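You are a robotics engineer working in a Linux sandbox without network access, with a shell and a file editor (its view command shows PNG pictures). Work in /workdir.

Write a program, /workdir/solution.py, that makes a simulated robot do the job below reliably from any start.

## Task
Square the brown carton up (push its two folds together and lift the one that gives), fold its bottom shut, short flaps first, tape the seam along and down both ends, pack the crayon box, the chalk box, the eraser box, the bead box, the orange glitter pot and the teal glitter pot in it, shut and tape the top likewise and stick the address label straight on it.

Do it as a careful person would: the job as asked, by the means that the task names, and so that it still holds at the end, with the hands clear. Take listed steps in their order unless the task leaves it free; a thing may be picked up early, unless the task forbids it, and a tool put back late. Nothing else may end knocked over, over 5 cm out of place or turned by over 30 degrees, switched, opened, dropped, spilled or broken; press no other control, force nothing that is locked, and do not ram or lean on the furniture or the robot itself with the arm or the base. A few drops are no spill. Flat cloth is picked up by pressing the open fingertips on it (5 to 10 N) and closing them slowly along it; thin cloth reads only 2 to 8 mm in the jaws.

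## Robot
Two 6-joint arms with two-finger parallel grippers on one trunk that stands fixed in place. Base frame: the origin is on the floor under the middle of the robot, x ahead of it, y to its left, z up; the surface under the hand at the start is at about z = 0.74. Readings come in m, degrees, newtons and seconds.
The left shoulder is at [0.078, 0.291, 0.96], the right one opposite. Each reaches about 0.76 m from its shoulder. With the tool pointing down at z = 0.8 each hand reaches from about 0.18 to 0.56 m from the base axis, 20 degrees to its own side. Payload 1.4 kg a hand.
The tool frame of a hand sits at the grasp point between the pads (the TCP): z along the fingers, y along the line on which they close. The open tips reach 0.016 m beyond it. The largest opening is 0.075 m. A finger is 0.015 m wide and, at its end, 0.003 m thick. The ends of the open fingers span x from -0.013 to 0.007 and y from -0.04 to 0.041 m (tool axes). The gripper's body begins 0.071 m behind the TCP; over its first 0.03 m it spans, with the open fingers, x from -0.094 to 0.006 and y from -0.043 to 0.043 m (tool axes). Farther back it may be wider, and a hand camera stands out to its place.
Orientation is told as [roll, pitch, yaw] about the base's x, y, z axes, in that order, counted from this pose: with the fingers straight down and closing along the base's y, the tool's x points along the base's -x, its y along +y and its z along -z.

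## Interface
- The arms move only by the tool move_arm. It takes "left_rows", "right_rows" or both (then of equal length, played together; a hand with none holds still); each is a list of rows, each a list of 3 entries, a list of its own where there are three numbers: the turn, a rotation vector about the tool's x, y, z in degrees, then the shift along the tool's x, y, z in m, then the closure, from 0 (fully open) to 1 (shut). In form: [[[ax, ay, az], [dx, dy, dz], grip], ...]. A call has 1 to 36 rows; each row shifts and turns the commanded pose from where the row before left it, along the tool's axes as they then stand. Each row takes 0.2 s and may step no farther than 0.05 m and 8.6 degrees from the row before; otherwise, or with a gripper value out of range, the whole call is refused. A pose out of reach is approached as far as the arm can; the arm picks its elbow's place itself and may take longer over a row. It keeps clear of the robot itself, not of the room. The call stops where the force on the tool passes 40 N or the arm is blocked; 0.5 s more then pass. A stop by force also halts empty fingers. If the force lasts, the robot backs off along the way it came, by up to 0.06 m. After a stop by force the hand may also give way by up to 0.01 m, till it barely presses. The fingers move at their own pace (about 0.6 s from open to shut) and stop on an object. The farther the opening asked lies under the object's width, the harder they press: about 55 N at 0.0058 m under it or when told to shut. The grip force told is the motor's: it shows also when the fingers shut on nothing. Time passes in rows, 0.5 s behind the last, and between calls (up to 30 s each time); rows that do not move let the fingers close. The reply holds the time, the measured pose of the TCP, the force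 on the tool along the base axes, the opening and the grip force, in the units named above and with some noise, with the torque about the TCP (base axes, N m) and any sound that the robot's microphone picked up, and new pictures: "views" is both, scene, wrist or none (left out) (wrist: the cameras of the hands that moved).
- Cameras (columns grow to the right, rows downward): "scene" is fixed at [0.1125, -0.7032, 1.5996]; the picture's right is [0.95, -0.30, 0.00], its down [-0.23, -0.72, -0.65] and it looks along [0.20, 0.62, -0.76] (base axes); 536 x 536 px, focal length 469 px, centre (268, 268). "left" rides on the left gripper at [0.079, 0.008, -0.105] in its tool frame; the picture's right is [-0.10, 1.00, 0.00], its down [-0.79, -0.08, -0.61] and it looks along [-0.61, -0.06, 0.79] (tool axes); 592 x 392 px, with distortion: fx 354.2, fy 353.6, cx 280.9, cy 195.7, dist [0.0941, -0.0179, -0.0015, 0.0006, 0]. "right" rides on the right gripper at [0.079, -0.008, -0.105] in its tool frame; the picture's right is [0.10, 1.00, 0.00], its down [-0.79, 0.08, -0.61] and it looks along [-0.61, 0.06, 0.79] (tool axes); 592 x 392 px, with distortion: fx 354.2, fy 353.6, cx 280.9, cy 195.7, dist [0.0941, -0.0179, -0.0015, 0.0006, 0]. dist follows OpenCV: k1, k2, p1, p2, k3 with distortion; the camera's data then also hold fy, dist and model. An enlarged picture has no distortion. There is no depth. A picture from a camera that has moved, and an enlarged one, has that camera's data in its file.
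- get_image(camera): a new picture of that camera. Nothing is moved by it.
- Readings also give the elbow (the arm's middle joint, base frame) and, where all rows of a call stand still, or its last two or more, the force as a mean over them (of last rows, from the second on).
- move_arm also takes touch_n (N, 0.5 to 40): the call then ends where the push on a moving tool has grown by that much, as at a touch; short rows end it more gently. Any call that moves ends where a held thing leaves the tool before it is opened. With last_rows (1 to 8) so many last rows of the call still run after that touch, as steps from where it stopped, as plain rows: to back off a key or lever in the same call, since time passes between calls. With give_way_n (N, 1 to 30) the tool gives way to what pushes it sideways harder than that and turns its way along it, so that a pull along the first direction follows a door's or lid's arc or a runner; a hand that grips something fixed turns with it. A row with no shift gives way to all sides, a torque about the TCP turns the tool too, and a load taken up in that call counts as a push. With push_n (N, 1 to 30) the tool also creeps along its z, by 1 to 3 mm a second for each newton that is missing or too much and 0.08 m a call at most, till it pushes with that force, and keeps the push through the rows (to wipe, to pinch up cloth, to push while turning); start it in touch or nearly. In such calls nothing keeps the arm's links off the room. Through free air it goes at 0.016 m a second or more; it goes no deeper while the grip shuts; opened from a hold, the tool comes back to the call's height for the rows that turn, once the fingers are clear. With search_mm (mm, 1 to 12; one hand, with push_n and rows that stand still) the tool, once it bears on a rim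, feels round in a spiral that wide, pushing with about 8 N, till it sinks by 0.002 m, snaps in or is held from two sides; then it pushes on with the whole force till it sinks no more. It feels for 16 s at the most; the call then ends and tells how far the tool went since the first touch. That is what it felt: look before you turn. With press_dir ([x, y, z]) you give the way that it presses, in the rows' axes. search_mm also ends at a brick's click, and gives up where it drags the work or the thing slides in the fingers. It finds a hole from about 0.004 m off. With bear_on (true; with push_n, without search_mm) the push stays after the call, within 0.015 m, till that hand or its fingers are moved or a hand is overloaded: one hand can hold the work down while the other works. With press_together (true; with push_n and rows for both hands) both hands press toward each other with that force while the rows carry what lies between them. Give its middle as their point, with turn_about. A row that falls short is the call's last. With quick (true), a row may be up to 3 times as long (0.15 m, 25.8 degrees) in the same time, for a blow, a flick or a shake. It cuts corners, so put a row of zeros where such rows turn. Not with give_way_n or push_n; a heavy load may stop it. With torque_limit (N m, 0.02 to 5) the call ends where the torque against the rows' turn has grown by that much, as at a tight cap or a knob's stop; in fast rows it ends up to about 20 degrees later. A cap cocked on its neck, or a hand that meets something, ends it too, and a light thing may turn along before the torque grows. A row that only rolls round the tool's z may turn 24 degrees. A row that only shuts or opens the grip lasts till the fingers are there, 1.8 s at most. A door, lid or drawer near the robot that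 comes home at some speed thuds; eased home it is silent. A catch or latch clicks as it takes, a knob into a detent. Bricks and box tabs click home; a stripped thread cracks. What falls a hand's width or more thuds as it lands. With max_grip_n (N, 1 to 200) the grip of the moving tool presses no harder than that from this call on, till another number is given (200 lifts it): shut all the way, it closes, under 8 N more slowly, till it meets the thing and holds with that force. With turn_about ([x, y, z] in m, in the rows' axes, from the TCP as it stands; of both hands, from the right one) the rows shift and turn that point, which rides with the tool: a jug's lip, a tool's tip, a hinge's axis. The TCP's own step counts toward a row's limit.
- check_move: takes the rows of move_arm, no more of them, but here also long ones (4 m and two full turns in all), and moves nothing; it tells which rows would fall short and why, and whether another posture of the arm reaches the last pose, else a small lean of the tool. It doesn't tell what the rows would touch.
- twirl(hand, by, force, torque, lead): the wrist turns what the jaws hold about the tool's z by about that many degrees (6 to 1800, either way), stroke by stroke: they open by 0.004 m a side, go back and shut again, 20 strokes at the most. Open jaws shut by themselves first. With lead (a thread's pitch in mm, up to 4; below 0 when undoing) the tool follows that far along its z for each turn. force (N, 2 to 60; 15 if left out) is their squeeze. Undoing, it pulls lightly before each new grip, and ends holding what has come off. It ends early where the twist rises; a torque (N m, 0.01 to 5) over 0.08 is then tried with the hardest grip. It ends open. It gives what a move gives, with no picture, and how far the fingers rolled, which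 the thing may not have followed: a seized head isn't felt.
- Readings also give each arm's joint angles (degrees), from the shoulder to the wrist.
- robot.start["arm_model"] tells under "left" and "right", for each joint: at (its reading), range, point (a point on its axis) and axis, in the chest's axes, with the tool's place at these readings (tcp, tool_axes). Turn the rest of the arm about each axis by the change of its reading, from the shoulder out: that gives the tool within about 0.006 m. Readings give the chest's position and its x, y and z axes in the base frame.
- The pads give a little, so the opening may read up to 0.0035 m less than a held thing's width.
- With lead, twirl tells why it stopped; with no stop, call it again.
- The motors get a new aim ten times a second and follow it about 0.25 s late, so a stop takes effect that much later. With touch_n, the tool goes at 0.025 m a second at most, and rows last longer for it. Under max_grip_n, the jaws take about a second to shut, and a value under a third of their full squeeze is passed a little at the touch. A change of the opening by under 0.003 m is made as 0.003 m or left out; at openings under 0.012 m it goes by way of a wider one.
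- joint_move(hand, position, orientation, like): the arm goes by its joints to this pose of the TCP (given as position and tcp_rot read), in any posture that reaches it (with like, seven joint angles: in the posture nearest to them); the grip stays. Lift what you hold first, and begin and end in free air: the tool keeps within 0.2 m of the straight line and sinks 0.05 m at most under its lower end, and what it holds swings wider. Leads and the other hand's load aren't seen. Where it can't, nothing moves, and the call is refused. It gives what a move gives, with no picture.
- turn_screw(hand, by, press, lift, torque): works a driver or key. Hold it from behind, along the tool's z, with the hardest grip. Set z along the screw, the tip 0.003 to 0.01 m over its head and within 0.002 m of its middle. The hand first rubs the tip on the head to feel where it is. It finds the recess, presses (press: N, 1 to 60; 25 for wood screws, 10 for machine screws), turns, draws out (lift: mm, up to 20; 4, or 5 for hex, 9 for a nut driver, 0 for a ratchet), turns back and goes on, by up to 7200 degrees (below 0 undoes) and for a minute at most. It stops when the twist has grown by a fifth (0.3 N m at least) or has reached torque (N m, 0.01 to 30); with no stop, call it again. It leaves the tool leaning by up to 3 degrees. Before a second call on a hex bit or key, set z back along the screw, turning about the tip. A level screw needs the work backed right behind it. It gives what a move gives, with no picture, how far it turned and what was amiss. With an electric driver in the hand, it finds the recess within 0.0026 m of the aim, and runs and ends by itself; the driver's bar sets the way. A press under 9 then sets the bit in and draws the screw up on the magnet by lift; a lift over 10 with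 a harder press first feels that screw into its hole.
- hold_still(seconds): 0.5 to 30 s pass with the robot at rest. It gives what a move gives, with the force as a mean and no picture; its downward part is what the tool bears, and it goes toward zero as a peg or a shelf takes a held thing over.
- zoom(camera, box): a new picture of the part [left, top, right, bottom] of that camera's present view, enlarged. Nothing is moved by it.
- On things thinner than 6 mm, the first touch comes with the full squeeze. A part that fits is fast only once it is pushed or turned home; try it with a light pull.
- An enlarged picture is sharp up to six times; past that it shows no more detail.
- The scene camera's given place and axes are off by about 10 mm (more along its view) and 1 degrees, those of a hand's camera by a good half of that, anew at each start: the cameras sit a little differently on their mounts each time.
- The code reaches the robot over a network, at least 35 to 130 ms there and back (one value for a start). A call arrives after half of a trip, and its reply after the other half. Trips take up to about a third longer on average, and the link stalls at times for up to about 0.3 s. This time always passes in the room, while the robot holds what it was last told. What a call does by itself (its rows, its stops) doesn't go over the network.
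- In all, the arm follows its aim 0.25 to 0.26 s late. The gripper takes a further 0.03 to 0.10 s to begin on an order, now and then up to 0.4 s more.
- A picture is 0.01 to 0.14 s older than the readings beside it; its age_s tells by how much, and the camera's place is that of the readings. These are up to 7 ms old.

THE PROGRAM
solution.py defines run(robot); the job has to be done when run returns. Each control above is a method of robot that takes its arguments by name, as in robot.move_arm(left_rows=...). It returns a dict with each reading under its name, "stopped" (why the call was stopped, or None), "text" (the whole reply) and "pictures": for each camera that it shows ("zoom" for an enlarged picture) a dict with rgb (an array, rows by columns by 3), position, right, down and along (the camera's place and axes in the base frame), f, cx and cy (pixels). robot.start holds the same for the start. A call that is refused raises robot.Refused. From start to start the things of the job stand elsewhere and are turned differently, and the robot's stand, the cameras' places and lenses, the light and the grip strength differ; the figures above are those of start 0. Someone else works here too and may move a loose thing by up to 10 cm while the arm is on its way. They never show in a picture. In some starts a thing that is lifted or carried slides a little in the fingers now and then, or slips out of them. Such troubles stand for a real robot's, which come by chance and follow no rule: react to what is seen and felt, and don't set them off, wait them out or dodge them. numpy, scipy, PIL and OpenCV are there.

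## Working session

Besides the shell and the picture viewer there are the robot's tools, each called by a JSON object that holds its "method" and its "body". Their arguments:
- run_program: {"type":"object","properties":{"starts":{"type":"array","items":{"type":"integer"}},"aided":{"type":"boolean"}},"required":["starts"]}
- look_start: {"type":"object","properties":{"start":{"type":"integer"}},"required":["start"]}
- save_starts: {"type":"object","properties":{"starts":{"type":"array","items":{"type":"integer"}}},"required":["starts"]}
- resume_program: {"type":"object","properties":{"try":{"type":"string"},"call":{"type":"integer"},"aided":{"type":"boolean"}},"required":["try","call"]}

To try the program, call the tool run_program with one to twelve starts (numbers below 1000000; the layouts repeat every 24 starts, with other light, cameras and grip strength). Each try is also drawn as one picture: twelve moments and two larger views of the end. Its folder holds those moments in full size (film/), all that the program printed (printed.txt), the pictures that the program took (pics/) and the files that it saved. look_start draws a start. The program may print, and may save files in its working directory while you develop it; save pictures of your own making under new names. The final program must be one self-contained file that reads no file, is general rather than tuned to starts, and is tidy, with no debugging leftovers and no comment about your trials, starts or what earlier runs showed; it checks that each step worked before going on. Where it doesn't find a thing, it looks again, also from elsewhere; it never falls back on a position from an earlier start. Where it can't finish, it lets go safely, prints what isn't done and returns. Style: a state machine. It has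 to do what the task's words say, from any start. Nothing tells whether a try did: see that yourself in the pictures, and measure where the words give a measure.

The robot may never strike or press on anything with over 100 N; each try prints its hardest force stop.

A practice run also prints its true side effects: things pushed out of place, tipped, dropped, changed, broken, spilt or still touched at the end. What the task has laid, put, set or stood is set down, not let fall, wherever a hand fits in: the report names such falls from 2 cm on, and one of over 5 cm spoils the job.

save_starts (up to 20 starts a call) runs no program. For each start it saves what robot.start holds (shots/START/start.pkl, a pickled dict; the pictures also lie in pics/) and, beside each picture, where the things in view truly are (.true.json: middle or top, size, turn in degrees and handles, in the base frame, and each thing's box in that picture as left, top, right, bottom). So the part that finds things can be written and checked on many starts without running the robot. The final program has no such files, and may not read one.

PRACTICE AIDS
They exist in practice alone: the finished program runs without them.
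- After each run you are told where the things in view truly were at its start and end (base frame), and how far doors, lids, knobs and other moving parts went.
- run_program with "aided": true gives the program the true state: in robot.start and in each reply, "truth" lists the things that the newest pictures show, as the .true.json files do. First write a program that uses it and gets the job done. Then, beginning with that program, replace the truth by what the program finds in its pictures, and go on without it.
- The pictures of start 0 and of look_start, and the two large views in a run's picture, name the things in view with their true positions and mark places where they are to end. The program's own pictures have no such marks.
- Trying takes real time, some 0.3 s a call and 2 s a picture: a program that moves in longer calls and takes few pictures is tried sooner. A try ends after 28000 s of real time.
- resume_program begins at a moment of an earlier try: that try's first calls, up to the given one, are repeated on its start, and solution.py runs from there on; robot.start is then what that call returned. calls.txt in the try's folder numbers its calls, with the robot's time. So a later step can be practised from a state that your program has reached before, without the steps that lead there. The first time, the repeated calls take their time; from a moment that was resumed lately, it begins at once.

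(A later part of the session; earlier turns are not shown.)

{"method": "resume_program", "body": {"try": "038_start14", "call": 100, "aided": true}}

```text
start 14: the program ran to its end; ended at 191 s after 23 calls; force stops 0; side effects: mailing back bottom is still touched; picture: runs/041_start14/film.png
truly, at the start (base frame, m): brown carton middle [0.458, 0.111, 0.742], turned -97.0 degrees; crayon box middle [0.397, 0.357, 0.75], turned -139.0 degrees; brown carton inside top [0.419, 0.116, 0.818], turned -97.0 degrees; chalk box middle [0.515, 0.395, 0.752], turned -133.0 degrees; eraser box middle [0.652, 0.281, 0.754], turned -88.0 degrees; bead box middle [0.668, 0.488, 0.755], turned 157.0 degrees; orange glitter pot middle [0.612, 0.379, 0.761], turned -89.0 degrees; teal glitter pot middle [0.458, 0.507, 0.761], turned 27.0 degrees; address label middle [0.58, -0.406, 0.815], turned -89.0 degrees; brown carton back bottom flap middle [0.357, -0.027, 0.751], turned to 0.0 degrees (shut 90.0, open 0.0); brown carton back wall middle [0.44, -0.037, 0.751], turned to 178.0 degrees (shut 90.0, open 0.0); brown carton front bottom flap middle [0.375, 0.122, 0.742], turned to 0.0 degrees (shut 90.0, open 0.0); brown carton left bottom flap middle [0.383, 0.151, 0.748], turned to 0.0 degrees (shut 90.0, open 0.0); brown carton left wall middle [0.462, 0.141, 0.748], turned to 2.0 degrees (shut 90.0, open 0.0); brown carton back top flap middle [0.523, -0.048, 0.751], turned to 0.0 degrees (shut 90.0, open 0.0); brown carton front top flap middle [0.542, 0.101, 0.742], turned to 0.0 degrees (shut 90.0, open 0.0)
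truly, at the end (base frame, m): brown carton middle [0.408, -0.082, 0.866], turned -20.0 degrees; crayon box middle [0.397, 0.357, 0.75], turned -139.0 degrees; brown carton inside top [0.434, -0.009, 0.904], turned -20.0 degrees; chalk box middle [0.515, 0.395, 0.752], turned -133.0 degrees; eraser box middle [0.652, 0.281, 0.754], turned -88.0 degrees; bead box middle [0.668, 0.488, 0.755], turned 157.0 degrees; orange glitter pot middle [0.612, 0.379, 0.761], turned -89.0 degrees; teal glitter pot middle [0.458, 0.507, 0.761], turned 27.0 degrees; address label middle [0.58, -0.406, 0.815], turned -89.0 degrees; brown carton back bottom flap middle [0.462, 0.072, 0.945], turned to -11.4 degrees (shut 90.0, open 0.0); brown carton left bottom flap middle [0.335, 0.028, 0.945], turned to 1.2 degrees (shut 90.0, open 0.0); brown carton back wall middle [0.458, 0.063, 0.862], turned to 89.8 degrees (shut 90.0, open 0.0); brown carton right bottom flap middle [0.535, -0.043, 0.943], turned to -0.0 degrees (shut 90.0, open 0.0); brown carton left wall middle [0.333, 0.026, 0.865], turned to 90.2 degrees (shut 90.0, open 0.0); brown carton front bottom flap middle [0.409, -0.08, 0.95], turned to 0.0 degrees (shut 90.0, open 0.0); brown carton right wall middle [0.534, -0.045, 0.863], turned to 90.2 degrees (shut 90.0, open 0.0)
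truly, parts that move: brown carton back bottom flap turns from 90 (shut) to 0 (open) degrees: 0 at the start, -12.8 to 0 on the way, -11.4 at the end; brown carton back wall turns from 90 (shut) to 0 (open) degrees: 178 at the start, 45 to 178 on the way, 89.8 at the end; brown carton front bottom flap turns from 90 (shut) to 0 (open) degrees: 0 at the start, 0 to 0 on the way, 0 at the end; brown carton left bottom flap turns from 90 (shut) to 0 (open) degrees: 0 at the start, 0 to 12 on the way, 1.2 at the end; brown carton left wall turns from 90 (shut) to 0 (open) degrees: 2 at the start, 2 to 135 on the way, 90.2 at the end; brown carton back top flap turns from 90 (shut) to 0 (open) degrees: 0 at the start, 0 to 8.6 on the way, 8 at the end; brown carton front top flap turns from 90 (shut) to 0 (open) degrees: 0 at the start, 0 to 0 on the way, 0 at the end; brown carton right bottom flap turns from 90 (shut) to 0 (open) degrees: -0 at the start, -0 to -0 on the way, -0 at the end
```

```bash
cd /workdir && dev/l.sh 5 0.55
```

```text
/workdir/runs/041_start14
#101 t163 eased l (480,53,954) e(0,-5,8) r(-1,-1,0) f(-1,1,0) w2
   #102 eased  Kb:-13 Fb:0 Lb:-0 Rb:-0 Kt:0 Kw:110 Rw:70 in (379,6,906) -21.0 F (350,-68,871) tilt 93
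    tube (399,-9,866) yaw -21 axis (-3,-5,-100) th 70 n8 res 1.1
right  20,50,-120:10 0,50,-120:6 0,50,-150:9 20,50,-120:9 40,40,-120:8 40,40,-120:10 60,40,-90:10 60,40,-90:10 80,40,-60:10 80,40,-60:8 80,40,-60:4 120,50,-30:4
#108 t176 0 l (479,54,955) e(-1,-4,9) r(-1,-1,0) f(0,1,0) w2 | r (330,80,965) e(-1,10,1) r(1,0,2) f(0,-4,0) w0
   #109 0  Kb:-13 Fb:0 Lb:3 Rb:-0 Kw:106 Lw:74 Rw:74 in (385,1,907) -21.0 F (356,-72,871) tilt 93
    tube (402,-11,867) yaw -21 axis (-3,-4,-100) th 74 n8 res 0.8
#110 t177 15 l (480,55,955) e(0,-3,9) r(-1,-1,0) f(-1,1,0) w2 | r (338,65,955) e(-7,4,-8) r(1,1,0) f(5,1,-2) w0
   #111 15  Kb:-13 Fb:0 Lb:6 Rb:-0 Kw:87 Lw:93 Rw:93 in (431,-21,906) -21.0 F (402,-95,870) tilt 93
    tube (426,-21,866) yaw -21 axis (-3,-4,-100) th 93 n8 res 0.7
#112 t179 30 l (482,57,955) e(2,-1,9) r(0,-1,0) f(-1,1,1) w2 | r (352,51,951) e(-8,-3,-7) r(-2,1,1) f(7,3,-3) w0
   #113 30  Kb:-12 Fb:0 Lb:8 Rb:-0 Kw:67 Lw:113 Rw:113 in (487,-25,904) -20.0 F (459,-99,868) tilt 93
    tube (456,-22,865) yaw -20 axis (-3,-4,-100) th 113 n8 res 1.0
#114 t181 60 l (486,62,955) e(6,4,8) r(1,-2,1) f(-2,0,1) w2 | r (376,42,931) e(-8,-6,-8) r(-2,2,0) f(7,5,-5) w0
   #115 60  Kb:-10 Fb:0 Lb:7 Rb:-0 Lt:0 Kw:45 Lw:135 in (547,-4,903) -20.0 F (521,-78,867) tilt 93
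    tube (489,-9,864) yaw -20 axis (-2,-5,-100) th 135 n8 res 1.7
#116 t183 90 l (488,66,955) e(9,8,9) r(1,-2,1) f(-2,-1,1) w2 | r (377,39,905) e(-15,-5,-7) r(-2,3,1) f(8,6,-8) w0
   #117 90  Kb:-10 Fb:0 Lb:2 Rb:-0 Lt:-0 Kw:45 Lw:135 in (550,1,902) -19.0 F (524,-74,866) tilt 93
    tube (492,-5,864) yaw -19 axis (-2,-5,-100) th 135 n8 res 1.4
#118 t184 120 l (492,74,953) e(12,16,7) r(3,-3,2) f(-2,-2,1) w2 | r (380,50,908) e(-7,4,24) r(2,0,1) f(7,8,-12) w0
   #119 120  Kb:-8 Fb:0 Lb:2 Rb:-0 Lt:-5 Kw:45 Lw:135 in (554,11,901) -19.0 F (529,-64,866) tilt 93
    tube (496,5,863) yaw -19 axis (-2,-5,-100) th 135 n8 res 1.7
#120 t187 150 l (498,83,955) e(19,25,8) r(4,-4,4) f(-3,-3,0) w2 | r (363,55,880) e(-6,1,17) r(0,0,-1) f(1,-1,1) w0
   #121 150  Kb:-7 Fb:0 Lb:12 Kt:8 Lt:-4 Kw:45 Lw:135 in (564,23,902) -16.0 F (542,-53,866) tilt 93
    tube (507,14,863) yaw -16 axis (-1,-5,-100) th 135 n8 res 1.3
== over #121 t187 wall 41
   #123 off  Kb:-11 Fb:0 Lb:1 Rb:-0 Kw:90 Lw:90 Rw:90 in (434,-9,904) -20.0 F (408,-82,866) tilt 91
    tube (433,-9,864) yaw -19 axis (-2,-2,-100) th 90 n8 res 0.5
== off #123 t191 wall 48
end #123 t191 wall 48
```

View /workdir/tmp/m.png

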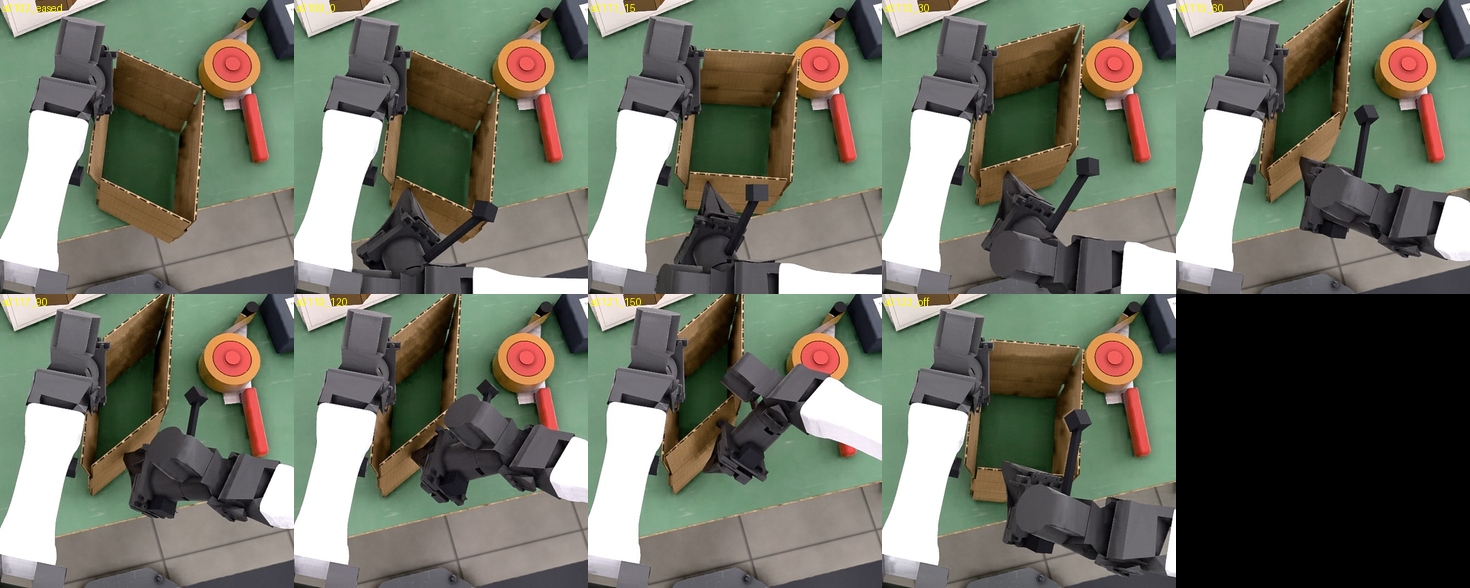

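```bash
cd /workdir
python3 - <<'EOF'
import re
s=open('src/b_arm.py').read()
old=s[s.index('    def angles(self, pose):'):s.index('    def balls(self')]
new='''    def angles(self, pose):
        """The motor angles that really bring the tool to a pose, or to each of a stack of poses."""
        foot = foot_error(self.hand, self.errors).inverse()
        q = joint_angles(self.hand, Pose(foot @ pose.p, foot.R @ pose.R))
        return q - joint_errors(self.hand, q.reshape(-1, 6), self.errors).reshape(q.shape)

    def room(self, *poses):
        return float(room_in_joints(self.angles(stack(poses))).min())

'''
s=s.replace(old,new)
s=s.replace('''def tip_at(point, R):''','''def pointing(toward, tilt, roll=0.0):
    """Tool axes: straight down, then tilted so that the fingers point toward a heading, then rolled."""
    return rot(Z, toward) @ rot(Y, -tilt) @ DOWN @ rot(Z, roll)


def tip_at(point, R):''')
open('src/b_arm.py','w').write(s)
s=open('src/a_head.py').read()
s=s.replace('''def level(x, y, z, yaw):''','''def stack(poses):
    return Pose(np.array([pose.p for pose in poses]), np.array([pose.R for pose in poses]))


def level(x, y, z, yaw):''')
open('src/a_head.py','w').write(s)
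s=open('src/d_body.py').read()
old=s[s.index('    def clearance(self'):s.index('    def route(self')]
new='''    def clearance(self, hand, q, obstacles, partner=None, width=None, touched=()):
        """For each row of motor angles, the least distance of the arm and its load from things.

        Only the fingertips may meet what is `touched`; `partner` is the other arm's motor angles."""
        middles, radii = self.arms[hand].balls(q, width)
        gaps = [(distance_to(box, middles) - radii).min(1) for box in obstacles]
        gaps += [np.delete(distance_to(box, middles) - radii, TIP_BALLS, 1).min(1) + .004 for box in touched]
        gaps += [(distance_to(box, middles[:, 4:]) - radii[4:]).min(1) for box in (STAND, MAST)]
        own = np.linalg.norm(middles[:, 9:, None] - middles[:, None, :3], axis=-1)
        gaps.append((own - radii[9:, None] - radii[:3]).min((1, 2)) - .04)
        if partner is not None:
            theirs, their_radii = self.other(hand).balls(partner)
            apart = np.linalg.norm(middles[:, :, None] - theirs[0], axis=-1)
            gaps.append((apart - radii[:, None] - their_radii).min((1, 2)) - ELBOW_ROOM)
        return np.min(gaps, 0)

    def ease(self, hand, poses, obstacles=(), **more):
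        """For a stack of poses: the room at each, in degrees or millimetres, whichever is less."""
        q = self.arms[hand].angles(poses)
        room = room_in_joints(q)
        hopeful = room > -5
        if hopeful.any():
            room[hopeful] = np.minimum(room[hopeful], 1000 * self.clearance(hand, q[hopeful], obstacles, **more) + 5)
        return room

    def easiest(self, hand, ways, obstacles=(), **more):
        """For ways of equally many poses: the least room on each."""
        poses = stack([pose for way in ways for pose in way])
        return self.ease(hand, poses, obstacles, **more).reshape(len(ways), -1).min(1)

    def orient(self, hand, steps, partner=None, width=0.0):
        """Tool poses that lead the fingertips through steps (point, obstacles, touched things) with
        the most room and the least turning. Returns them with the least room on the way."""
        quaternions = Rotation.from_matrix(ATTITUDES).as_quat()
        turning = (np.degrees(2 * np.arccos(np.minimum(np.abs(quaternions @ quaternions.T), 1))) / 8) ** 2
        total, rooms, before = None, [], []
        for k, (point, obstacles, touched) in enumerate(steps):
            rooms.append(self.ease(hand, tip_at(point, ATTITUDES), obstacles, width=width, touched=touched,
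                                   partner=None if partner is None else partner[k]))
            through = np.zeros((1, len(ATTITUDES))) if total is None else total[:, None] + turning
            before.append(through.argmin(0))
            total = through.min(0) + np.maximum(14 - rooms[-1], 0) ** 2
        chosen = [int(total.argmin())]
        for links in before[:0:-1]:
            chosen.insert(0, int(links[chosen[0]]))
        return ([tip_at(step[0], ATTITUDES[k]) for step, k in zip(steps, chosen)],
                min(room[k] for room, k in zip(rooms, chosen)))

    def orient_both(self, steps):
        """The same for both hands at once, each keeping out of the other's way."""
        plans = []
        for order in (HANDS, HANDS[::-1]):
            ways, rooms, partner = {}, {}, None
            for hand in order + order[:1]:
                ways[hand], rooms[hand] = self.orient(hand, steps[hand], partner)
                partner = self.arms[hand].angles(stack(ways[hand]))
            plans.append((ways, min(rooms.values())))
        return max(plans, key=lambda plan: plan[1])

'''
s=s.replace(old,new)
s=s.replace("at_ends = self.clearance(hand, np.array([start, goal]), obstacles) - .004","partner = self.other(hand).q\n        at_ends = self.clearance(hand, np.array([start, goal]), obstacles, partner) - .004")
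s=s.replace("return max((wanted - self.clearance(hand, q, obstacles)).max(), .01 * (room - room_in_joints(q).min()))","return max((wanted - self.clearance(hand, q, obstacles, partner)).max(),\n                       .01 * (room - room_in_joints(q).min()))")
s=s.replace("for hand in HANDS}\n\n\nclass Body","for hand in HANDS}\nELBOW_ROOM = .025\nATTITUDES = np.array([pointing(toward, tilt, roll) for toward in range(-120, 121, 20) for tilt in (12, 24, 36, 48, 60)\n                      for roll in range(-180, 180, 30)])\n\n\nclass Body")
open('src/d_body.py','w').write(s)
s=open('src/b_arm.py').read()
s=s.replace("PALM_BALLS = vec(","TIP_BALLS = [9, 14]\nPALM_BALLS = vec(")
open('src/b_arm.py','w').write(s)
s=open('src/e_flat.py').read()
s=s.replace("body.clearance(hand, arm.angles(pose), obstacles)[0] > .04","body.clearance(hand, arm.angles(pose), obstacles, body.other(hand).q)[0] > .04")
open('src/e_flat.py','w').write(s)
EOF
cat > src/f_carton.py <<'EOF'


# ---------------------------------------------------------------- the opened carton

LONG, SHORT, FLAP, SKIN = .2135, .1535, .075, .0018
NEAR, FAR, RIGHT, LEFT = range(4)
HINGE_HEIGHT = (.0425, .0425, .0465, .0465)
HALF_WIDTH = (SHORT / 2, SHORT / 2, LONG / 2, LONG / 2)
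SLIT = .0035


class Carton(namedtuple("Carton", "pose corner upper lower")):
    """The carton about its middle: x along the long walls, z toward the flaps being worked on.

    `corner` is the angle between its walls. `upper` and `lower` hold the angles of the flaps at the
    two ends (0 open, 90 shut), named as they stand for taping: the short ones NEAR and FAR, then
    the long ones RIGHT and LEFT."""

    def hinge(self, side, end=1):
        """A flap's hinge: x points into the carton, z along the open flap."""
        across = SHORT / 2 * vec(cos(self.corner), sin(self.corner), 0)
        place, yaw = [(-LONG / 2 * X, self.corner - 90), (LONG / 2 * X, self.corner + 90),
                      (-across, 90), (across, -90)][side]
        turn = rot(Z, yaw) if end > 0 else rot(Z, yaw) @ rot(X, 180)
        return self.pose @ Pose(place + end * HINGE_HEIGHT[side] * Z, turn)

    def flap_frame(self, side, end=1, angle=None):
        angle = (self.upper if end > 0 else self.lower)[side] if angle is None else angle
        return self.hinge(side, end) @ Pose(np.zeros(3), rot(Y, angle))

    def flap(self, side, end=1, angle=None):
        half = HALF_WIDTH[side] - SLIT
        return block(self.flap_frame(side, end, angle), (-SKIN, -half, 0), (SKIN, half, FLAP))

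    def wall(self, side):
        half = HALF_WIDTH[side]
        return block(self.hinge(side), (-SKIN, -half, -2 * HINGE_HEIGHT[side]), (SKIN, half, 0))

    @property
    def walls(self):
        return [self.wall(side) for side in range(4)]

    @property
    def panels(self):
        return self.walls + [self.flap(side, end) for end in (1, -1) for side in range(4)]

    @property
    def hull(self):
        """The smallest box along its own axes that holds it."""
        points = self.pose.local(np.vstack([corners_of(panel) for panel in self.panels]))
        return block(self.pose, points.min(0), points.max(0))

    def on_flap(self, side, angle, radius=.055, along=0.0):
        """Where a fingertip is when it bears on the outside of an upper flap."""
        return self.flap_frame(side, 1, angle) @ vec(-.004, along, radius)

    def folded(self, sides, angle):
        return self._replace(upper=tuple(angle if side in sides else was for side, was in enumerate(self.upper)))


OPEN, SHUT = (0.0,) * 4, (90.0,) * 4
CORNERS = vec(*[(x, y, z) for x in (-1, 1) for y in (-1, 1) for z in (-1, 1)])


def corners_of(box):
    return box.pose @ (CORNERS * box.half)


def standing(x, y, yaw, corner=90.0, upper=OPEN, lower=OPEN):
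    """The carton standing on its lower flaps, open or shut."""
    height = HINGE_HEIGHT[LEFT] + (FLAP if lower == OPEN else SKIN)
    return Carton(level(x, y, TABLE + height, yaw), corner, upper, lower)


def fold_steps(carton, sides, angles, radius=.055):
    """For two opposite flaps, the steps of the fingertips that fold them, starting clear of them."""
    steps = {side: [] for side in sides}
    for k, angle in enumerate([angles[0]] + list(angles)):
        bent = carton.folded(sides, angle)
        others = [bent.flap(side) for side in range(4) if side not in sides and bent.upper[side] < 60]
        for side in sides:
            point = bent.on_flap(side, angle, radius) - (k == 0) * .025 * bent.flap_frame(side).R[:, 0]
            steps[side].append((point, others, [bent.flap(side), bent.wall(side)]))
    return steps
EOF
cat src/*.py > tmp/lib.py; cat > dev/reach6.py <<'EOF'
from off import *
import time
b=fake_body()
for a in b.arms.values(): a.width=0
def desc(P): 
    z=P.R[:,2]; az=heading(z); tl=np.degrees(np.arccos(-z[2])); return '%d,%d,%d'%(round(az),round(tl),round(heading((pointing(az,tl).T@P.R)[:,0])))
for x,y,yaw in ((.36,0,-20),(.40,0,-20),(.36,-.03,-35),(.40,0,-35),(.40,0,-90)):
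    C=standing(x,y,yaw); t=time.time()
    st=fold_steps(C,(NEAR,FAR),[0,30,60,90,120])
    ways,room=b.orient_both({'left':st[NEAR],'right':st[FAR]})
    print(x,y,yaw,round(room,1),'%.0fs'%(time.time()-t)); [print('   ',h,' '.join(desc(P) for P in w)) for h,w in ways.items()]
EOF
cd dev && python3 reach6.py
```

```text
0.36 0 -20 9.1 1s
    left -20,48,0 -20,48,0 -20,48,0 -20,36,0 -20,36,0 -20,24,0
    right 80,60,90 100,60,90 100,48,60 80,36,30 100,36,30 120,36,30
0.4 0 -20 5.1 1s
    left -20,48,0 -20,48,0 -20,48,0 -20,48,0 -20,48,0 -20,36,0
    right 80,60,30 100,60,30 100,48,30 80,36,0 100,24,0 120,24,0
0.36 -0.03 -35 12.5 1s
    left -40,48,0 -40,48,0 -40,36,0 -40,36,0 -40,36,0 -40,36,0
    right 80,60,60 100,60,60 100,48,60 100,36,30 120,24,30 120,24,0
0.4 0 -35 9.3 1s
    left -40,48,0 -40,48,0 -40,36,0 -40,36,0 -40,36,0 -40,36,0
    right 80,60,30 100,60,30 100,48,30 100,36,30 100,24,30 100,24,0
0.4 0 -90 12.7 1s
    left -100,48,0 -100,48,0 -100,48,0 -100,48,0 -100,48,0 -100,36,0
    right 100,48,0 100,48,0 100,48,0 100,48,0 100,48,0 100,36,0
```

```bash
cd /workdir && sed -i 's/body.ease(hand,\[\[pinch/body.easiest(hand,[[pinch/' dev/sq2.py && cat >> dev/devlib.py <<'EOF'
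def true_carton(guess, tag='', size=.25):
    """snapshot + Carton (z toward the bottom flaps) from the truth"""
    snap(tag, guess.pose.p + .03 * Z, size)
    T, th, f = tube_truth(guess.pose @ Pose(np.zeros(3), rot(X, -90)), guess.corner)
    up = tuple(f.get(k + 'b', a) for k, a in zip('LRFK', guess.upper)); lo = tuple(f.get(k + 't', a) for k, a in zip('LRFK', guess.lower))
    return Carton(T @ Pose(np.zeros(3), rot(X, 90)), th, up, lo)
def upright(C): return C._replace(pose=level(*C.pose.p, C.pose.yaw))
EOF
cat > dev/e31.py <<'EOF'
def squeeze(job, body, C, sides, angles, force, groups):
    st=fold_steps(C,sides,angles); hands=dict(zip(HANDS,sides))
    ways,room=body.orient_both({h:st[s] for h,s in hands.items()}); log('room',room)
    body.obstacles['carton']=C.hull
    for h in HANDS: body.travel(h,ways[h][0].shifted(.03*Z),1)
    body.move(ways['left'][0],ways['right'][0]); body.settle(*HANDS); arms('ready')
    rows={h:[(P,force*min(a/17,1)*C.flap_frame(s,1,a).R[:,0]) for P,a in zip(ways[h][1:],angles)] for h,s in hands.items()}
    for ks in groups:
        body.move(*[[rows[h][k] for k in ks] for h in HANDS],speed=.06); arms(angles[ks[-1]]); D=true_carton(C,angles[ks[-1]])
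    return ways
def experiment(job, body, state):
    C=upright(true_carton(standing(.43,0,-20),'start'))
    G=level(.37,-.01,C.pose.p[2],-25); P=body.left.pose; body.left.lead=np.zeros(6); Q=G@C.pose.inverse()@P
    body.move(left=[P.shifted(.012*Z),Q.shifted(.012*Z),Q,0,0,0,Q.shifted(.07*Z)],speed=.1)
    C=upright(true_carton(C._replace(pose=G),'put')); body.obstacles={'card':body.obstacles['card']}; job.C=C; checkpoint('put')
    ways=squeeze(job,body,C,(NEAR,FAR),[0,15,30,45,60,75,90,105,120],2.7,[[0],[1],[2],[3,4],[5,6],[7,8]]); checkpoint('over')
    body.move(*[[(ways[h][7],0*Z),ways[h][7].shifted(.05*Z),ways[h][7].shifted(.1*Z+.02*SIDE[h]*Y)] for h in HANDS],speed=.1)
    job.C=true_carton(C,'off'); checkpoint('off')
EOF
dev/b.sh dev/e31.py runs/041_start14/ck_0123_off.pkl
```

```text
resume: runs/041_start14/ck_0123_off.pkl
```

{"method": "resume_program", "body": {"try": "041_start14", "call": 123, "aided": true}}

```text
start 14: the program ran to its end; ended at 222 s after 21 calls; force stops 0; side effects: mailing left bottom is still touched; mailing right bottom is still touched; picture: runs/042_start14/film.png
truly, at the start (base frame, m): brown carton middle [0.458, 0.111, 0.742], turned -97.0 degrees; crayon box middle [0.397, 0.357, 0.75], turned -139.0 degrees; brown carton inside top [0.419, 0.116, 0.818], turned -97.0 degrees; chalk box middle [0.515, 0.395, 0.752], turned -133.0 degrees; eraser box middle [0.652, 0.281, 0.754], turned -88.0 degrees; bead box middle [0.668, 0.488, 0.755], turned 157.0 degrees; orange glitter pot middle [0.612, 0.379, 0.761], turned -89.0 degrees; teal glitter pot middle [0.458, 0.507, 0.761], turned 27.0 degrees; address label middle [0.58, -0.406, 0.815], turned -89.0 degrees; brown carton back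 bottom flap middle [0.357, -0.027, 0.751], turned to 0.0 degrees (shut 90.0, open 0.0); brown carton back wall middle [0.44, -0.037, 0.751], turned to 178.0 degrees (shut 90.0, open 0.0); brown carton front bottom flap middle [0.375, 0.122, 0.742], turned to 0.0 degrees (shut 90.0, open 0.0); brown carton left bottom flap middle [0.383, 0.151, 0.748], turned to 0.0 degrees (shut 90.0, open 0.0); brown carton left wall middle [0.462, 0.141, 0.748], turned to 2.0 degrees (shut 90.0, open 0.0); brown carton back top flap middle [0.523, -0.048, 0.751], turned to 0.0 degrees (shut 90.0, open 0.0); brown carton front top flap middle [0.542, 0.101, 0.742], turned to 0.0 degrees (shut 90.0, open 0.0)
truly, at the end (base frame, m): brown carton middle [0.343, -0.075, 0.861], turned -24.0 degrees; crayon box middle [0.397, 0.357, 0.75], turned -139.0 degrees; chalk box middle [0.515, 0.395, 0.752], turned -133.0 degrees; eraser box middle [0.652, 0.281, 0.754], turned -88.0 degrees; bead box middle [0.668, 0.488, 0.755], turned 157.0 degrees; orange glitter pot middle [0.612, 0.379, 0.761], turned -89.0 degrees; teal glitter pot middle [0.458, 0.507, 0.761], turned 27.0 degrees; address label middle [0.58, -0.406, 0.815], turned -89.0 degrees; brown carton left bottom flap middle [0.31, 0.022, 0.886], turned to 116.9 degrees (shut 90.0, open 0.0); brown carton right bottom flap middle [0.446, -0.035, 0.883], turned to 122.6 degrees (shut 90.0, open 0.0); brown carton right wall middle [0.475, -0.05, 0.861], turned to 87.4 degrees (shut 90.0, open 0.0); brown carton left wall middle [0.28, 0.037, 0.861], turned to 87.4 degrees (shut 90.0, open 0.0); brown carton back wall middle [0.411, 0.063, 0.861], turned to 92.6 degrees (shut 90.0, open 0.0); brown carton front bottom flap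 middle [0.343, -0.076, 0.945], turned to -1.5 degrees (shut 90.0, open 0.0); brown carton back bottom flap middle [0.414, 0.069, 0.945], turned to -10.2 degrees (shut 90.0, open 0.0); brown carton right top flap middle [0.475, -0.05, 0.782], turned to 0.7 degrees (shut 90.0, open 0.0)
truly, parts that move: brown carton back bottom flap turns from 90 (shut) to 0 (open) degrees: 0 at the start, -12.8 to 0 on the way, -10.2 at the end; brown carton back wall turns from 90 (shut) to 0 (open) degrees: 178 at the start, 45 to 178 on the way, 92.6 at the end; brown carton front bottom flap turns from 90 (shut) to 0 (open) degrees: 0 at the start, -1.6 to 0 on the way, -1.5 at the end; brown carton left bottom flap turns from 90 (shut) to 0 (open) degrees: 0 at the start, 0 to 116.9 on the way, 116.9 at the end; brown carton left wall turns from 90 (shut) to 0 (open) degrees: 2 at the start, 2 to 135 on the way, 87.4 at the end; brown carton back top flap turns from 90 (shut) to 0 (open) degrees: 0 at the start, 0 to 8.6 on the way, 8 at the end; brown carton front top flap turns from 90 (shut) to 0 (open) degrees: 0 at the start, 0 to 0 on the way, 0 at the end; brown carton right bottom flap turns from 90 (shut) to 0 (open) degrees: -0 at the start, -0 to 122.6 on the way, 122.6 at the end
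failed: py", line 573, in move
    raise Trouble(f"the {hand} arm cannot reach")
<run_path>.Trouble: the right arm cannot reach
```

```bash
cd /workdir && dev/l.sh 5 0.55
```

```text
/workdir/runs/042_start14
   #124 start  Kb:-11 Fb:0 Lb:1 Rb:-0 Kw:90 Lw:90 Rw:90 in (434,-9,904) -20.0 F (408,-82,866) tilt 91
    tube (433,-9,864) yaw -19 axis (-2,-2,-100) th 90 n8 res 0.5
   #126 put  Kb:-10 Fb:0 Lb:1 Rb:0 Kw:90 Lw:90 Rw:90 in (368,-2,901) -24.0 F (337,-72,861) tilt 90
    tube (369,-2,861) yaw -24 axis (0,0,-100) th 90 n8 res 0.5
== put #126 t195 wall 5
room 9.018661404818147
  #127 t201 move_arm !!  left hand out of reach, approached as far as the arm can: row 13 (row 13: the arm would meet the other arm; short by 0.038 m and 6.0 degrees)
#132 t212 ready l (246,54,960) e(1,0,1) r(0,-1,0) f(-2,1,-1) w0 | r (493,-58,959) e(1,0,1) r(0,0,0) f(2,1,0) w0
#133 t214 0 l (269,47,954) e(1,3,-5) r(1,0,0) f(0,-1,0) w0 | r (472,-47,956) e(3,1,-3) r(0,0,-1) f(-2,0,0) w0
   #134 0  Kb:-10 Fb:0 Lb:2 Rb:2 Kw:90 Lw:90 Rw:90 in (370,-3,901) -24.0 F (339,-73,861) tilt 90
    tube (371,-3,861) yaw -24 axis (0,0,-100) th 90 n8 res 0.6
#135 t215 15 l (276,44,949) e(-4,6,-9) r(3,1,0) f(5,-4,-3) w0 | r (461,-45,952) e(5,-4,-6) r(1,0,0) f(-4,2,-3) w0
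   #136 15  Kb:-10 Fb:0 Lb:12 Rb:13 Kw:91 Lw:89 Rw:89 in (369,-3,901) -24.0 F (338,-73,861) tilt 90
    tube (370,-3,861) yaw -24 axis (0,0,-100) th 89 n8 res 0.6
#137 t216 30 l (284,45,938) e(-9,12,-15) r(4,3,-1) f(5,-4,-2) w0 | r (460,-39,949) e(16,-3,-4) r(1,-3,0) f(-5,2,-3) w0
   #138 30  Kb:-10 Fb:0 Lb:24 Rb:18 Kw:91 Lw:89 Rw:89 in (369,-3,901) -24.0 F (338,-73,861) tilt 90
    tube (371,-3,861) yaw -24 axis (0,0,-100) th 89 n8 res 0.7
#139 t218 60 l (305,31,927) e(-8,8,-7) r(2,2,-1) f(2,-2,-4) w0 | r (433,-30,933) e(9,-3,-1) r(0,-1,-1) f(-2,2,-4) w0
   #140 60  Kb:-10 Fb:-1 Lb:54 Rb:62 Kw:94 Lw:86 Rw:86 in (370,-2,901) -24.0 F (339,-72,861) tilt 90
    tube (374,-4,861) yaw -24 axis (0,0,-100) th 86 n8 res 0.9
#141 t220 90 l (314,26,912) e(-7,7,5) r(1,2,-1) f(5,-5,-11) w0 | r (425,-25,913) e(10,-2,6) r(0,-2,-2) f(-2,1,-4) w0
   #142 90  Kb:-10 Fb:-2 Lb:90 Rb:86 Kw:93 Lw:87 Rw:87 in (374,-5,901) -24.0 F (343,-75,861) tilt 90
    tube (377,-6,861) yaw -24 axis (0,0,-100) th 87 n8 res 0.7
#143 t222 120 l (323,15,887) e(7,-7,8) r(-1,-1,0) f(-1,-2,-9) w0 | r (419,-25,878) e(-1,0,-2) r(0,0,0) f(2,-1,-2) w0
   #144 120  Kb:-10 Fb:-2 Lb:117 Rb:123 Kw:93 Lw:87 Rw:87 in (374,-5,901) -24.0 F (343,-75,861) tilt 90
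    tube (377,-6,861) yaw -24 axis (0,0,-100) th 87 n8 res 0.7
== over #144 t222 wall 33
Traceback (most recent call last):
  File "solution.py", line 1127, in run
    experiment(job, job.body, state)
    ~~~~~~~~~~^^^^^^^^^^^^^^^^^^^^^^
  File "solution.py", line 1178, in experiment
    body.move(*[[(ways[h][7],0*Z),ways[h][7].shifted(.05*Z),ways[h][7].shifted(.1*Z+.02*SIDE[h]*Y)] for h in HANDS],speed=.1)
    ~~~~~~~~~^^^^^^^^^^^^^^^^^^^^^^^^^^^^^^^^^^^^^^^^^^^^^^^^^^^^^^^^^^^^^^^^^^^^^^^^^^^^^^^^^^^^^^^^^^^^^^^^^^^^^^^^^^^^^^^^
  File "solution.py", line 573, in move
    raise Trouble(f"the {hand} arm cannot reach")
<run_path>.Trouble: the right arm cannot reach

end #144 t222 wall 33
```

View /workdir/tmp/m.png

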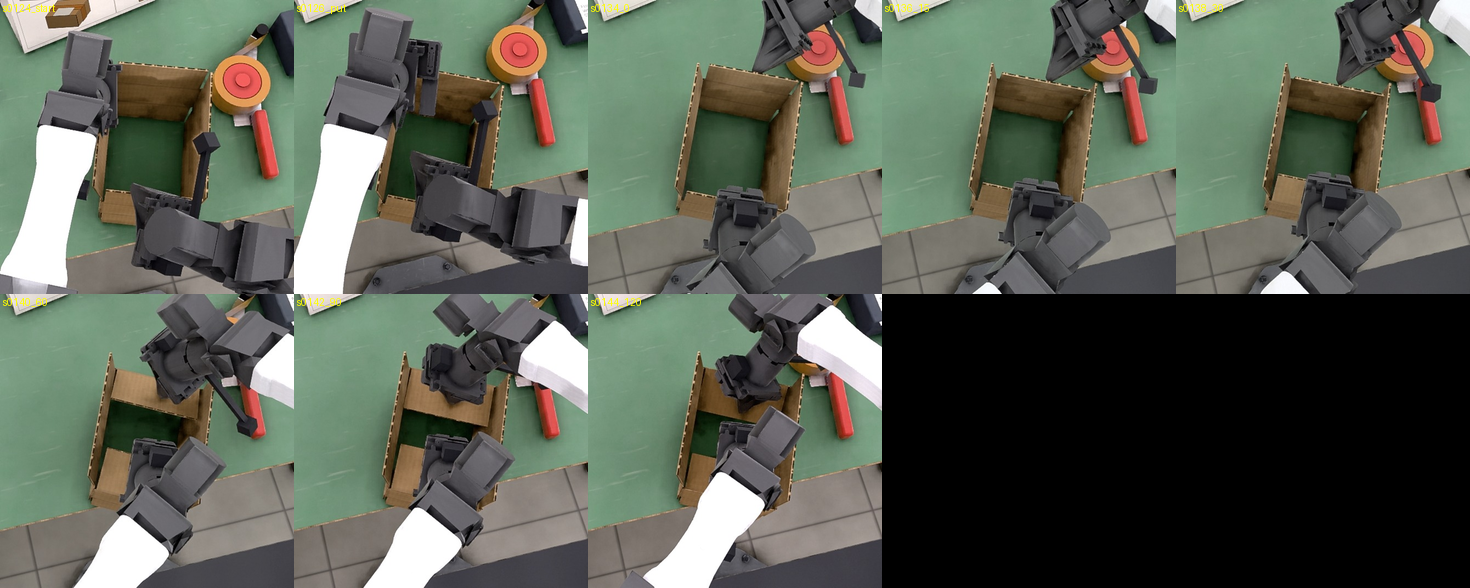

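```bash
cd /workdir
python3 - <<'EOF'
s=open('dev/e31.py').read()
s=s[:s.index('def experiment')]
open('dev/sqz.py','w').write(s)
EOF
cat > dev/e32b.py <<'EOF'
def experiment(job, body, state):
    C=job.C; angles=[0,15,30,45,60,75,90,105,120]
    st=fold_steps(C,(NEAR,FAR),angles); ways,room=body.orient_both({'left':st[NEAR],'right':st[FAR]})
    body.move(*[[(P,0*Z) for P in ways[h][-2:2:-1]] for h in HANDS],speed=.12)
    C=upright(true_carton(C,'off')); body.obstacles['carton']=C.hull; body.park('right','left'); job.C=C; checkpoint('shorts')
    C=upright(true_carton(C,'parked'))
    ways=squeeze(job,body,C,(LEFT,RIGHT),[-10,0,15,30,45,60,75,90,98],4,[[0,1,2],[3,4],[5,6],[7],[8]]); job.ways=ways; checkpoint('longs')
    body.move(*[[(P,0*Z) for P in ways[h][-2:4:-1]] for h in HANDS],speed=.12)
    job.C=true_carton(C,'off'); checkpoint('off'); body.wait(10); true_carton(C,'10s')
EOF
cat dev/sqz.py dev/e32b.py > dev/e32.py; dev/b.sh dev/e32.py runs/042_start14/ck_0144_over.pkl
```

```text
resume: runs/042_start14/ck_0144_over.pkl
```

{"method": "resume_program", "body": {"try": "042_start14", "call": 144, "aided": true}}

```text
start 14: the program ran to its end; ended at 270 s after 25 calls; force stops 0; side effects: mailing is still touched; mailing back bottom is still touched; mailing front bottom is still touched; picture: runs/043_start14/film.png
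truly, at the start (base frame, m): brown carton middle [0.458, 0.111, 0.742], turned -97.0 degrees; crayon box middle [0.397, 0.357, 0.75], turned -139.0 degrees; brown carton inside top [0.419, 0.116, 0.818], turned -97.0 degrees; chalk box middle [0.515, 0.395, 0.752], turned -133.0 degrees; eraser box middle [0.652, 0.281, 0.754], turned -88.0 degrees; bead box middle [0.668, 0.488, 0.755], turned 157.0 degrees; orange glitter pot middle [0.612, 0.379, 0.761], turned -89.0 degrees; teal glitter pot middle [0.458, 0.507, 0.761], turned 27.0 degrees; address label middle [0.58, -0.406, 0.815], turned -89.0 degrees; brown carton back bottom flap middle [0.357, -0.027, 0.751], turned to 0.0 degrees (shut 90.0, open 0.0); brown carton back wall middle [0.44, -0.037, 0.751], turned to 178.0 degrees (shut 90.0, open 0.0); brown carton front bottom flap middle [0.375, 0.122, 0.742], turned to 0.0 degrees (shut 90.0, open 0.0); brown carton left bottom flap middle [0.383, 0.151, 0.748], turned to 0.0 degrees (shut 90.0, open 0.0); brown carton left wall middle [0.462, 0.141, 0.748], turned to 2.0 degrees (shut 90.0, open 0.0); brown carton back top flap middle [0.523, -0.048, 0.751], turned to 0.0 degrees (shut 90.0, open 0.0); brown carton front top flap middle [0.542, 0.101, 0.742], turned to 0.0 degrees (shut 90.0, open 0.0)
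truly, at the end (base frame, m): brown carton middle [0.337, -0.063, 0.876], turned -39.0 degrees; crayon box middle [0.397, 0.357, 0.75], turned -139.0 degrees; brown carton inside top [0.387, -0.004, 0.914], turned -39.0 degrees; chalk box middle [0.515, 0.395, 0.752], turned -133.0 degrees; eraser box middle [0.652, 0.281, 0.754], turned -88.0 degrees; bead box middle [0.668, 0.488, 0.755], turned 157.0 degrees; orange glitter pot middle [0.612, 0.379, 0.761], turned -89.0 degrees; teal glitter pot middle [0.458, 0.507, 0.761], turned 27.0 degrees; address label middle [0.58, -0.406, 0.815], turned -89.0 degrees; brown carton back bottom flap middle [0.436, 0.052, 0.957], turned to 6.3 degrees (shut 90.0, open 0.0); brown carton front bottom flap middle [0.344, -0.062, 0.959], turned to 5.1 degrees (shut 90.0, open 0.0); brown carton back wall middle [0.433, 0.057, 0.874], turned to 90.2 degrees (shut 90.0, open 0.0); brown carton left bottom flap middle [0.332, 0.041, 0.938], turned to 63.9 degrees (shut 90.0, open 0.0); brown carton right bottom flap middle [0.445, -0.049, 0.927], turned to 66.7 degrees (shut 90.0, open 0.0); brown carton front top flap middle [0.332, -0.061, 0.792], turned to -1.4 degrees (shut 90.0, open 0.0); brown carton left wall middle [0.302, 0.064, 0.881], turned to 89.8 degrees (shut 90.0, open 0.0)
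truly, parts that move: brown carton back bottom flap turns from 90 (shut) to 0 (open) degrees: 0 at the start, -11.4 to 6.5 on the way, 6.3 at the end; brown carton back wall turns from 90 (shut) to 0 (open) degrees: 178 at the start, 89.8 to 178 on the way, 90.2 at the end; brown carton front bottom flap turns from 90 (shut) to 0 (open) degrees: 0 at the start, -1.6 to 6.2 on the way, 5.1 at the end; brown carton left bottom flap turns from 90 (shut) to 0 (open) degrees: 0 at the start, 0 to 116.9 on the way, 63.9 at the end; brown carton left wall turns from 90 (shut) to 0 (open) degrees: 2 at the start, 2 to 90.2 on the way, 89.8 at the end; brown carton back top flap turns from 90 (shut) to 0 (open) degrees: 0 at the start, 0 to 0.6 on the way, 0.6 at the end; brown carton front top flap turns from 90 (shut) to 0 (open) degrees: 0 at the start, -4.1 to 0.7 on the way, -1.4 at the end; brown carton right bottom flap turns from 90 (shut) to 0 (open) degrees: -0 at the start, -0 to 122.6 on the way, 66.7 at the end
```

```bash
cd /workdir && dev/l.sh 5 0.55
```

```text
/workdir/runs/043_start14
   #146 off  Kb:-10 Fb:-2 Lb:63 Rb:67 Kw:93 Lw:87 Rw:87 in (375,-5,901) -24.0 F (344,-75,861) tilt 90
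    tube (378,-6,861) yaw -24 axis (0,0,-100) th 87 n8 res 0.8
== shorts #148 t237 wall 13
   #149 parked  in (375,-5,901) -24.0 F (344,-75,861) tilt 90
    tube (378,-6,861) yaw -24 axis (0,0,-100) th 87 n1 res 0.0
room 13.393455092735513
#155 t250 ready l (430,97,952) e(1,0,-4) r(0,0,0) f(-2,-2,-3) w0 | r (327,-111,955) e(-2,-1,-1) r(0,0,0) f(1,2,-3) w0
#156 t252 15 l (417,62,953) e(9,9,-9) r(1,-1,2) f(-4,-7,-6) w0 | r (345,-71,955) e(-3,-5,-7) r(0,1,0) f(3,6,-5) w0
   #157 15  Kb:6 Fb:6 Lb:64 Rb:67 Kw:90 Lw:90 Rw:90 in (383,-6,901) -26.0 F (350,-75,861) tilt 90
    tube (383,-6,861) yaw -26 axis (0,0,-100) th 90 n8 res 0.5
#158 t253 45 l (427,60,933) e(29,31,-16) r(6,-4,5) f(-4,-11,-8) w0 | r (335,-70,913) e(-24,-28,-36) r(-7,7,-2) f(3,7,0) w0
   #159 45  Kb:6 Fb:5 Lb:64 Rb:67 Ft:-0 Kw:90 Lw:90 in (389,-6,901) -31.0 F (349,-71,861) tilt 90
    tube (389,-6,861) yaw -31 axis (0,0,-100) th 90 n8 res 1.0
#160 t255 75 l (432,60,932) e(41,45,6) r(6,-5,8) f(0,-19,-21) w0 | r (335,-66,905) e(-30,-39,-21) r(-7,8,-2) f(10,17,-19) w0
   #161 75  Kb:6 Fb:6 Lb:64 Rb:67 Ft:-2 Kw:90 Lw:90 in (390,-4,901) -32.0 F (350,-69,861) tilt 90
    tube (391,-4,861) yaw -32 axis (0,0,-100) th 90 n8 res 0.8
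#162 t256 90 l (450,57,932) e(60,45,21) r(4,-9,9) f(1,-21,-25) w0 | r (340,-60,902) e(-27,-35,-9) r(-6,7,-3) f(11,19,-23) w0
   #163 90  Kb:6 Fb:5 Lb:64 Rb:67 Ft:-2 Kw:90 Lw:90 in (400,-2,901) -36.0 F (355,-64,861) tilt 90
    tube (400,-2,861) yaw -36 axis (0,0,-100) th 90 n8 res 0.8
#164 t257 98 l (457,59,930) e(67,47,26) r(4,-10,10) f(1,-22,-26) w0 | r (342,-57,901) e(-24,-32,-3) r(-5,7,-2) f(12,20,-25) w0
   #165 98  Kb:6 Fb:4 Lb:64 Rb:67 Ft:-4 Kw:90 Lw:90 in (403,1,901) -36.0 F (357,-61,861) tilt 90
    tube (403,1,861) yaw -36 axis (0,0,-100) th 90 n8 res 0.6
== longs #165 t257 wall 35
   #167 off  Kb:6 Fb:5 Lb:64 Rb:67 Ft:-1 Kw:90 Lw:90 in (388,-4,913) -39.0 F (338,-62,874) tilt 91
    tube (387,-3,873) yaw -39 axis (-6,3,-100) th 90 n8 res 0.9
== off #167 t259 wall 38
   #169 10s  Kb:6 Fb:5 Lb:64 Rb:67 Ft:-1 Kw:90 Lw:90 in (387,-4,914) -39.0 F (337,-63,876) tilt 91
    tube (385,-3,875) yaw -39 axis (-6,3,-100) th 90 n8 res 0.6
end #169 t270 wall 51
```

View /workdir/tmp/m.png

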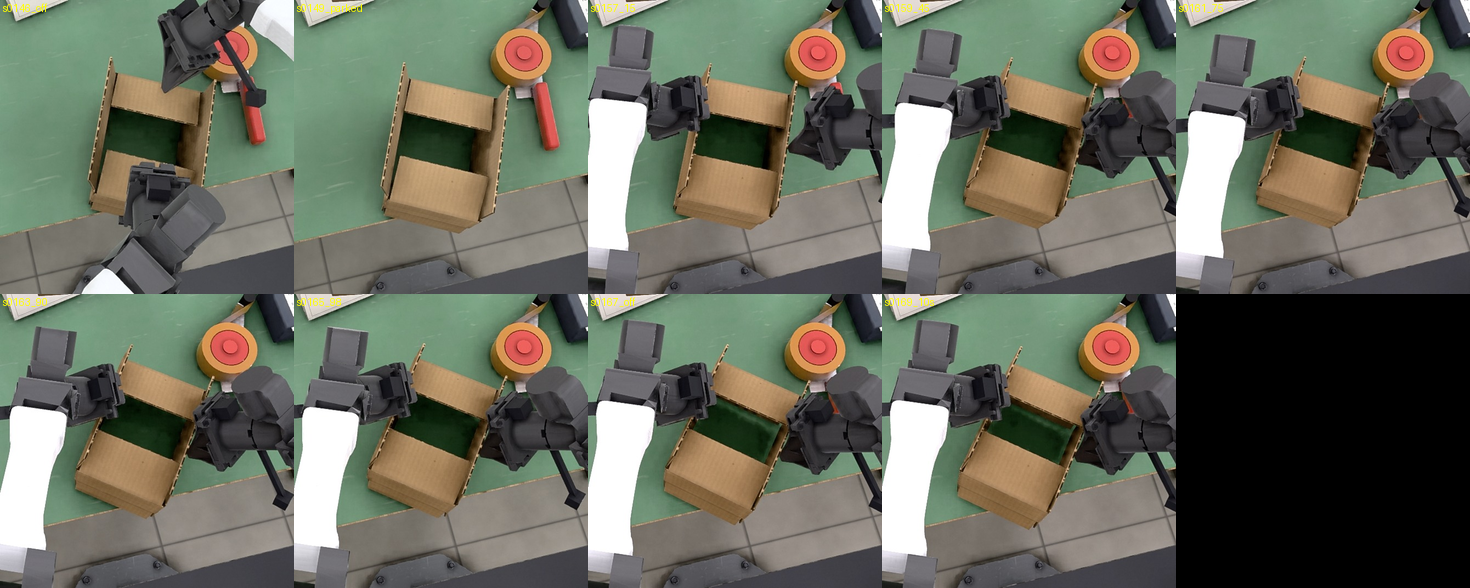

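```bash
cd /workdir
cat > dev/e33.py <<'EOF'
def experiment(job, body, state):
    C=job.C; body.obstacles['carton']=C.hull
    for h,side in (('left',NEAR),('right',FAR)):
        H=C.hinge(side); best=None
        def pose(o,depth,w): 
            az,tl,y,ln=o; R=rot(H.R[:,1],ln)@pointing(C.pose.yaw+az,tl,0)
            return tip_at(H@vec(w/2-.008,y,-depth),R)
        opts=[(az,tl,y,ln) for az in (90,-90) for tl in (0,8,16,24) for y in np.arange(-.05,.051,.01) for ln in (-15,-8,0,8,15)]
        e=body.easiest(h,[[pose(o,-.05,.06),pose(o,.03,.06),pose(o,.03,.02)] for o in opts],[C.flap(LEFT),C.flap(RIGHT),C.wall(LEFT),C.wall(RIGHT)],width=.04)
        k=(np.minimum(e,10)-.2*np.abs([o[3] for o in opts])).argmax(); o=opts[k]; log(h,o,e[k])
        body.travel(h,pose(o,-.085,.055),1-.055/.075); body.move(**{h:pose(o,-.04,.055)}); body.settle(h)
        body.move(**{h:[pose(o,0,.055),pose(o,.03,.055)]},speed=.06); arms('down',[h]); true_carton(C,'down')
        for w in (.035,.022,.012):
            body.move(**{h:[(pose(o,.03,w),1-w/.075)]*3},speed=.05); arms(w,[h]); log(SPY.last[h+'_grip_force']); true_carton(C,w)
        body.move(**{h:[(pose(o,.03,.05),1-.05/.075)]*2+[pose(o,0,.05),pose(o,-.085,.05)]},speed=.1); C=upright(true_carton(C,'off')); body.park(h)
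    job.C=C; checkpoint('creased')
EOF
dev/b.sh dev/e33.py runs/043_start14/ck_0148_shorts.pkl
```

```text
resume: runs/043_start14/ck_0148_shorts.pkl
```

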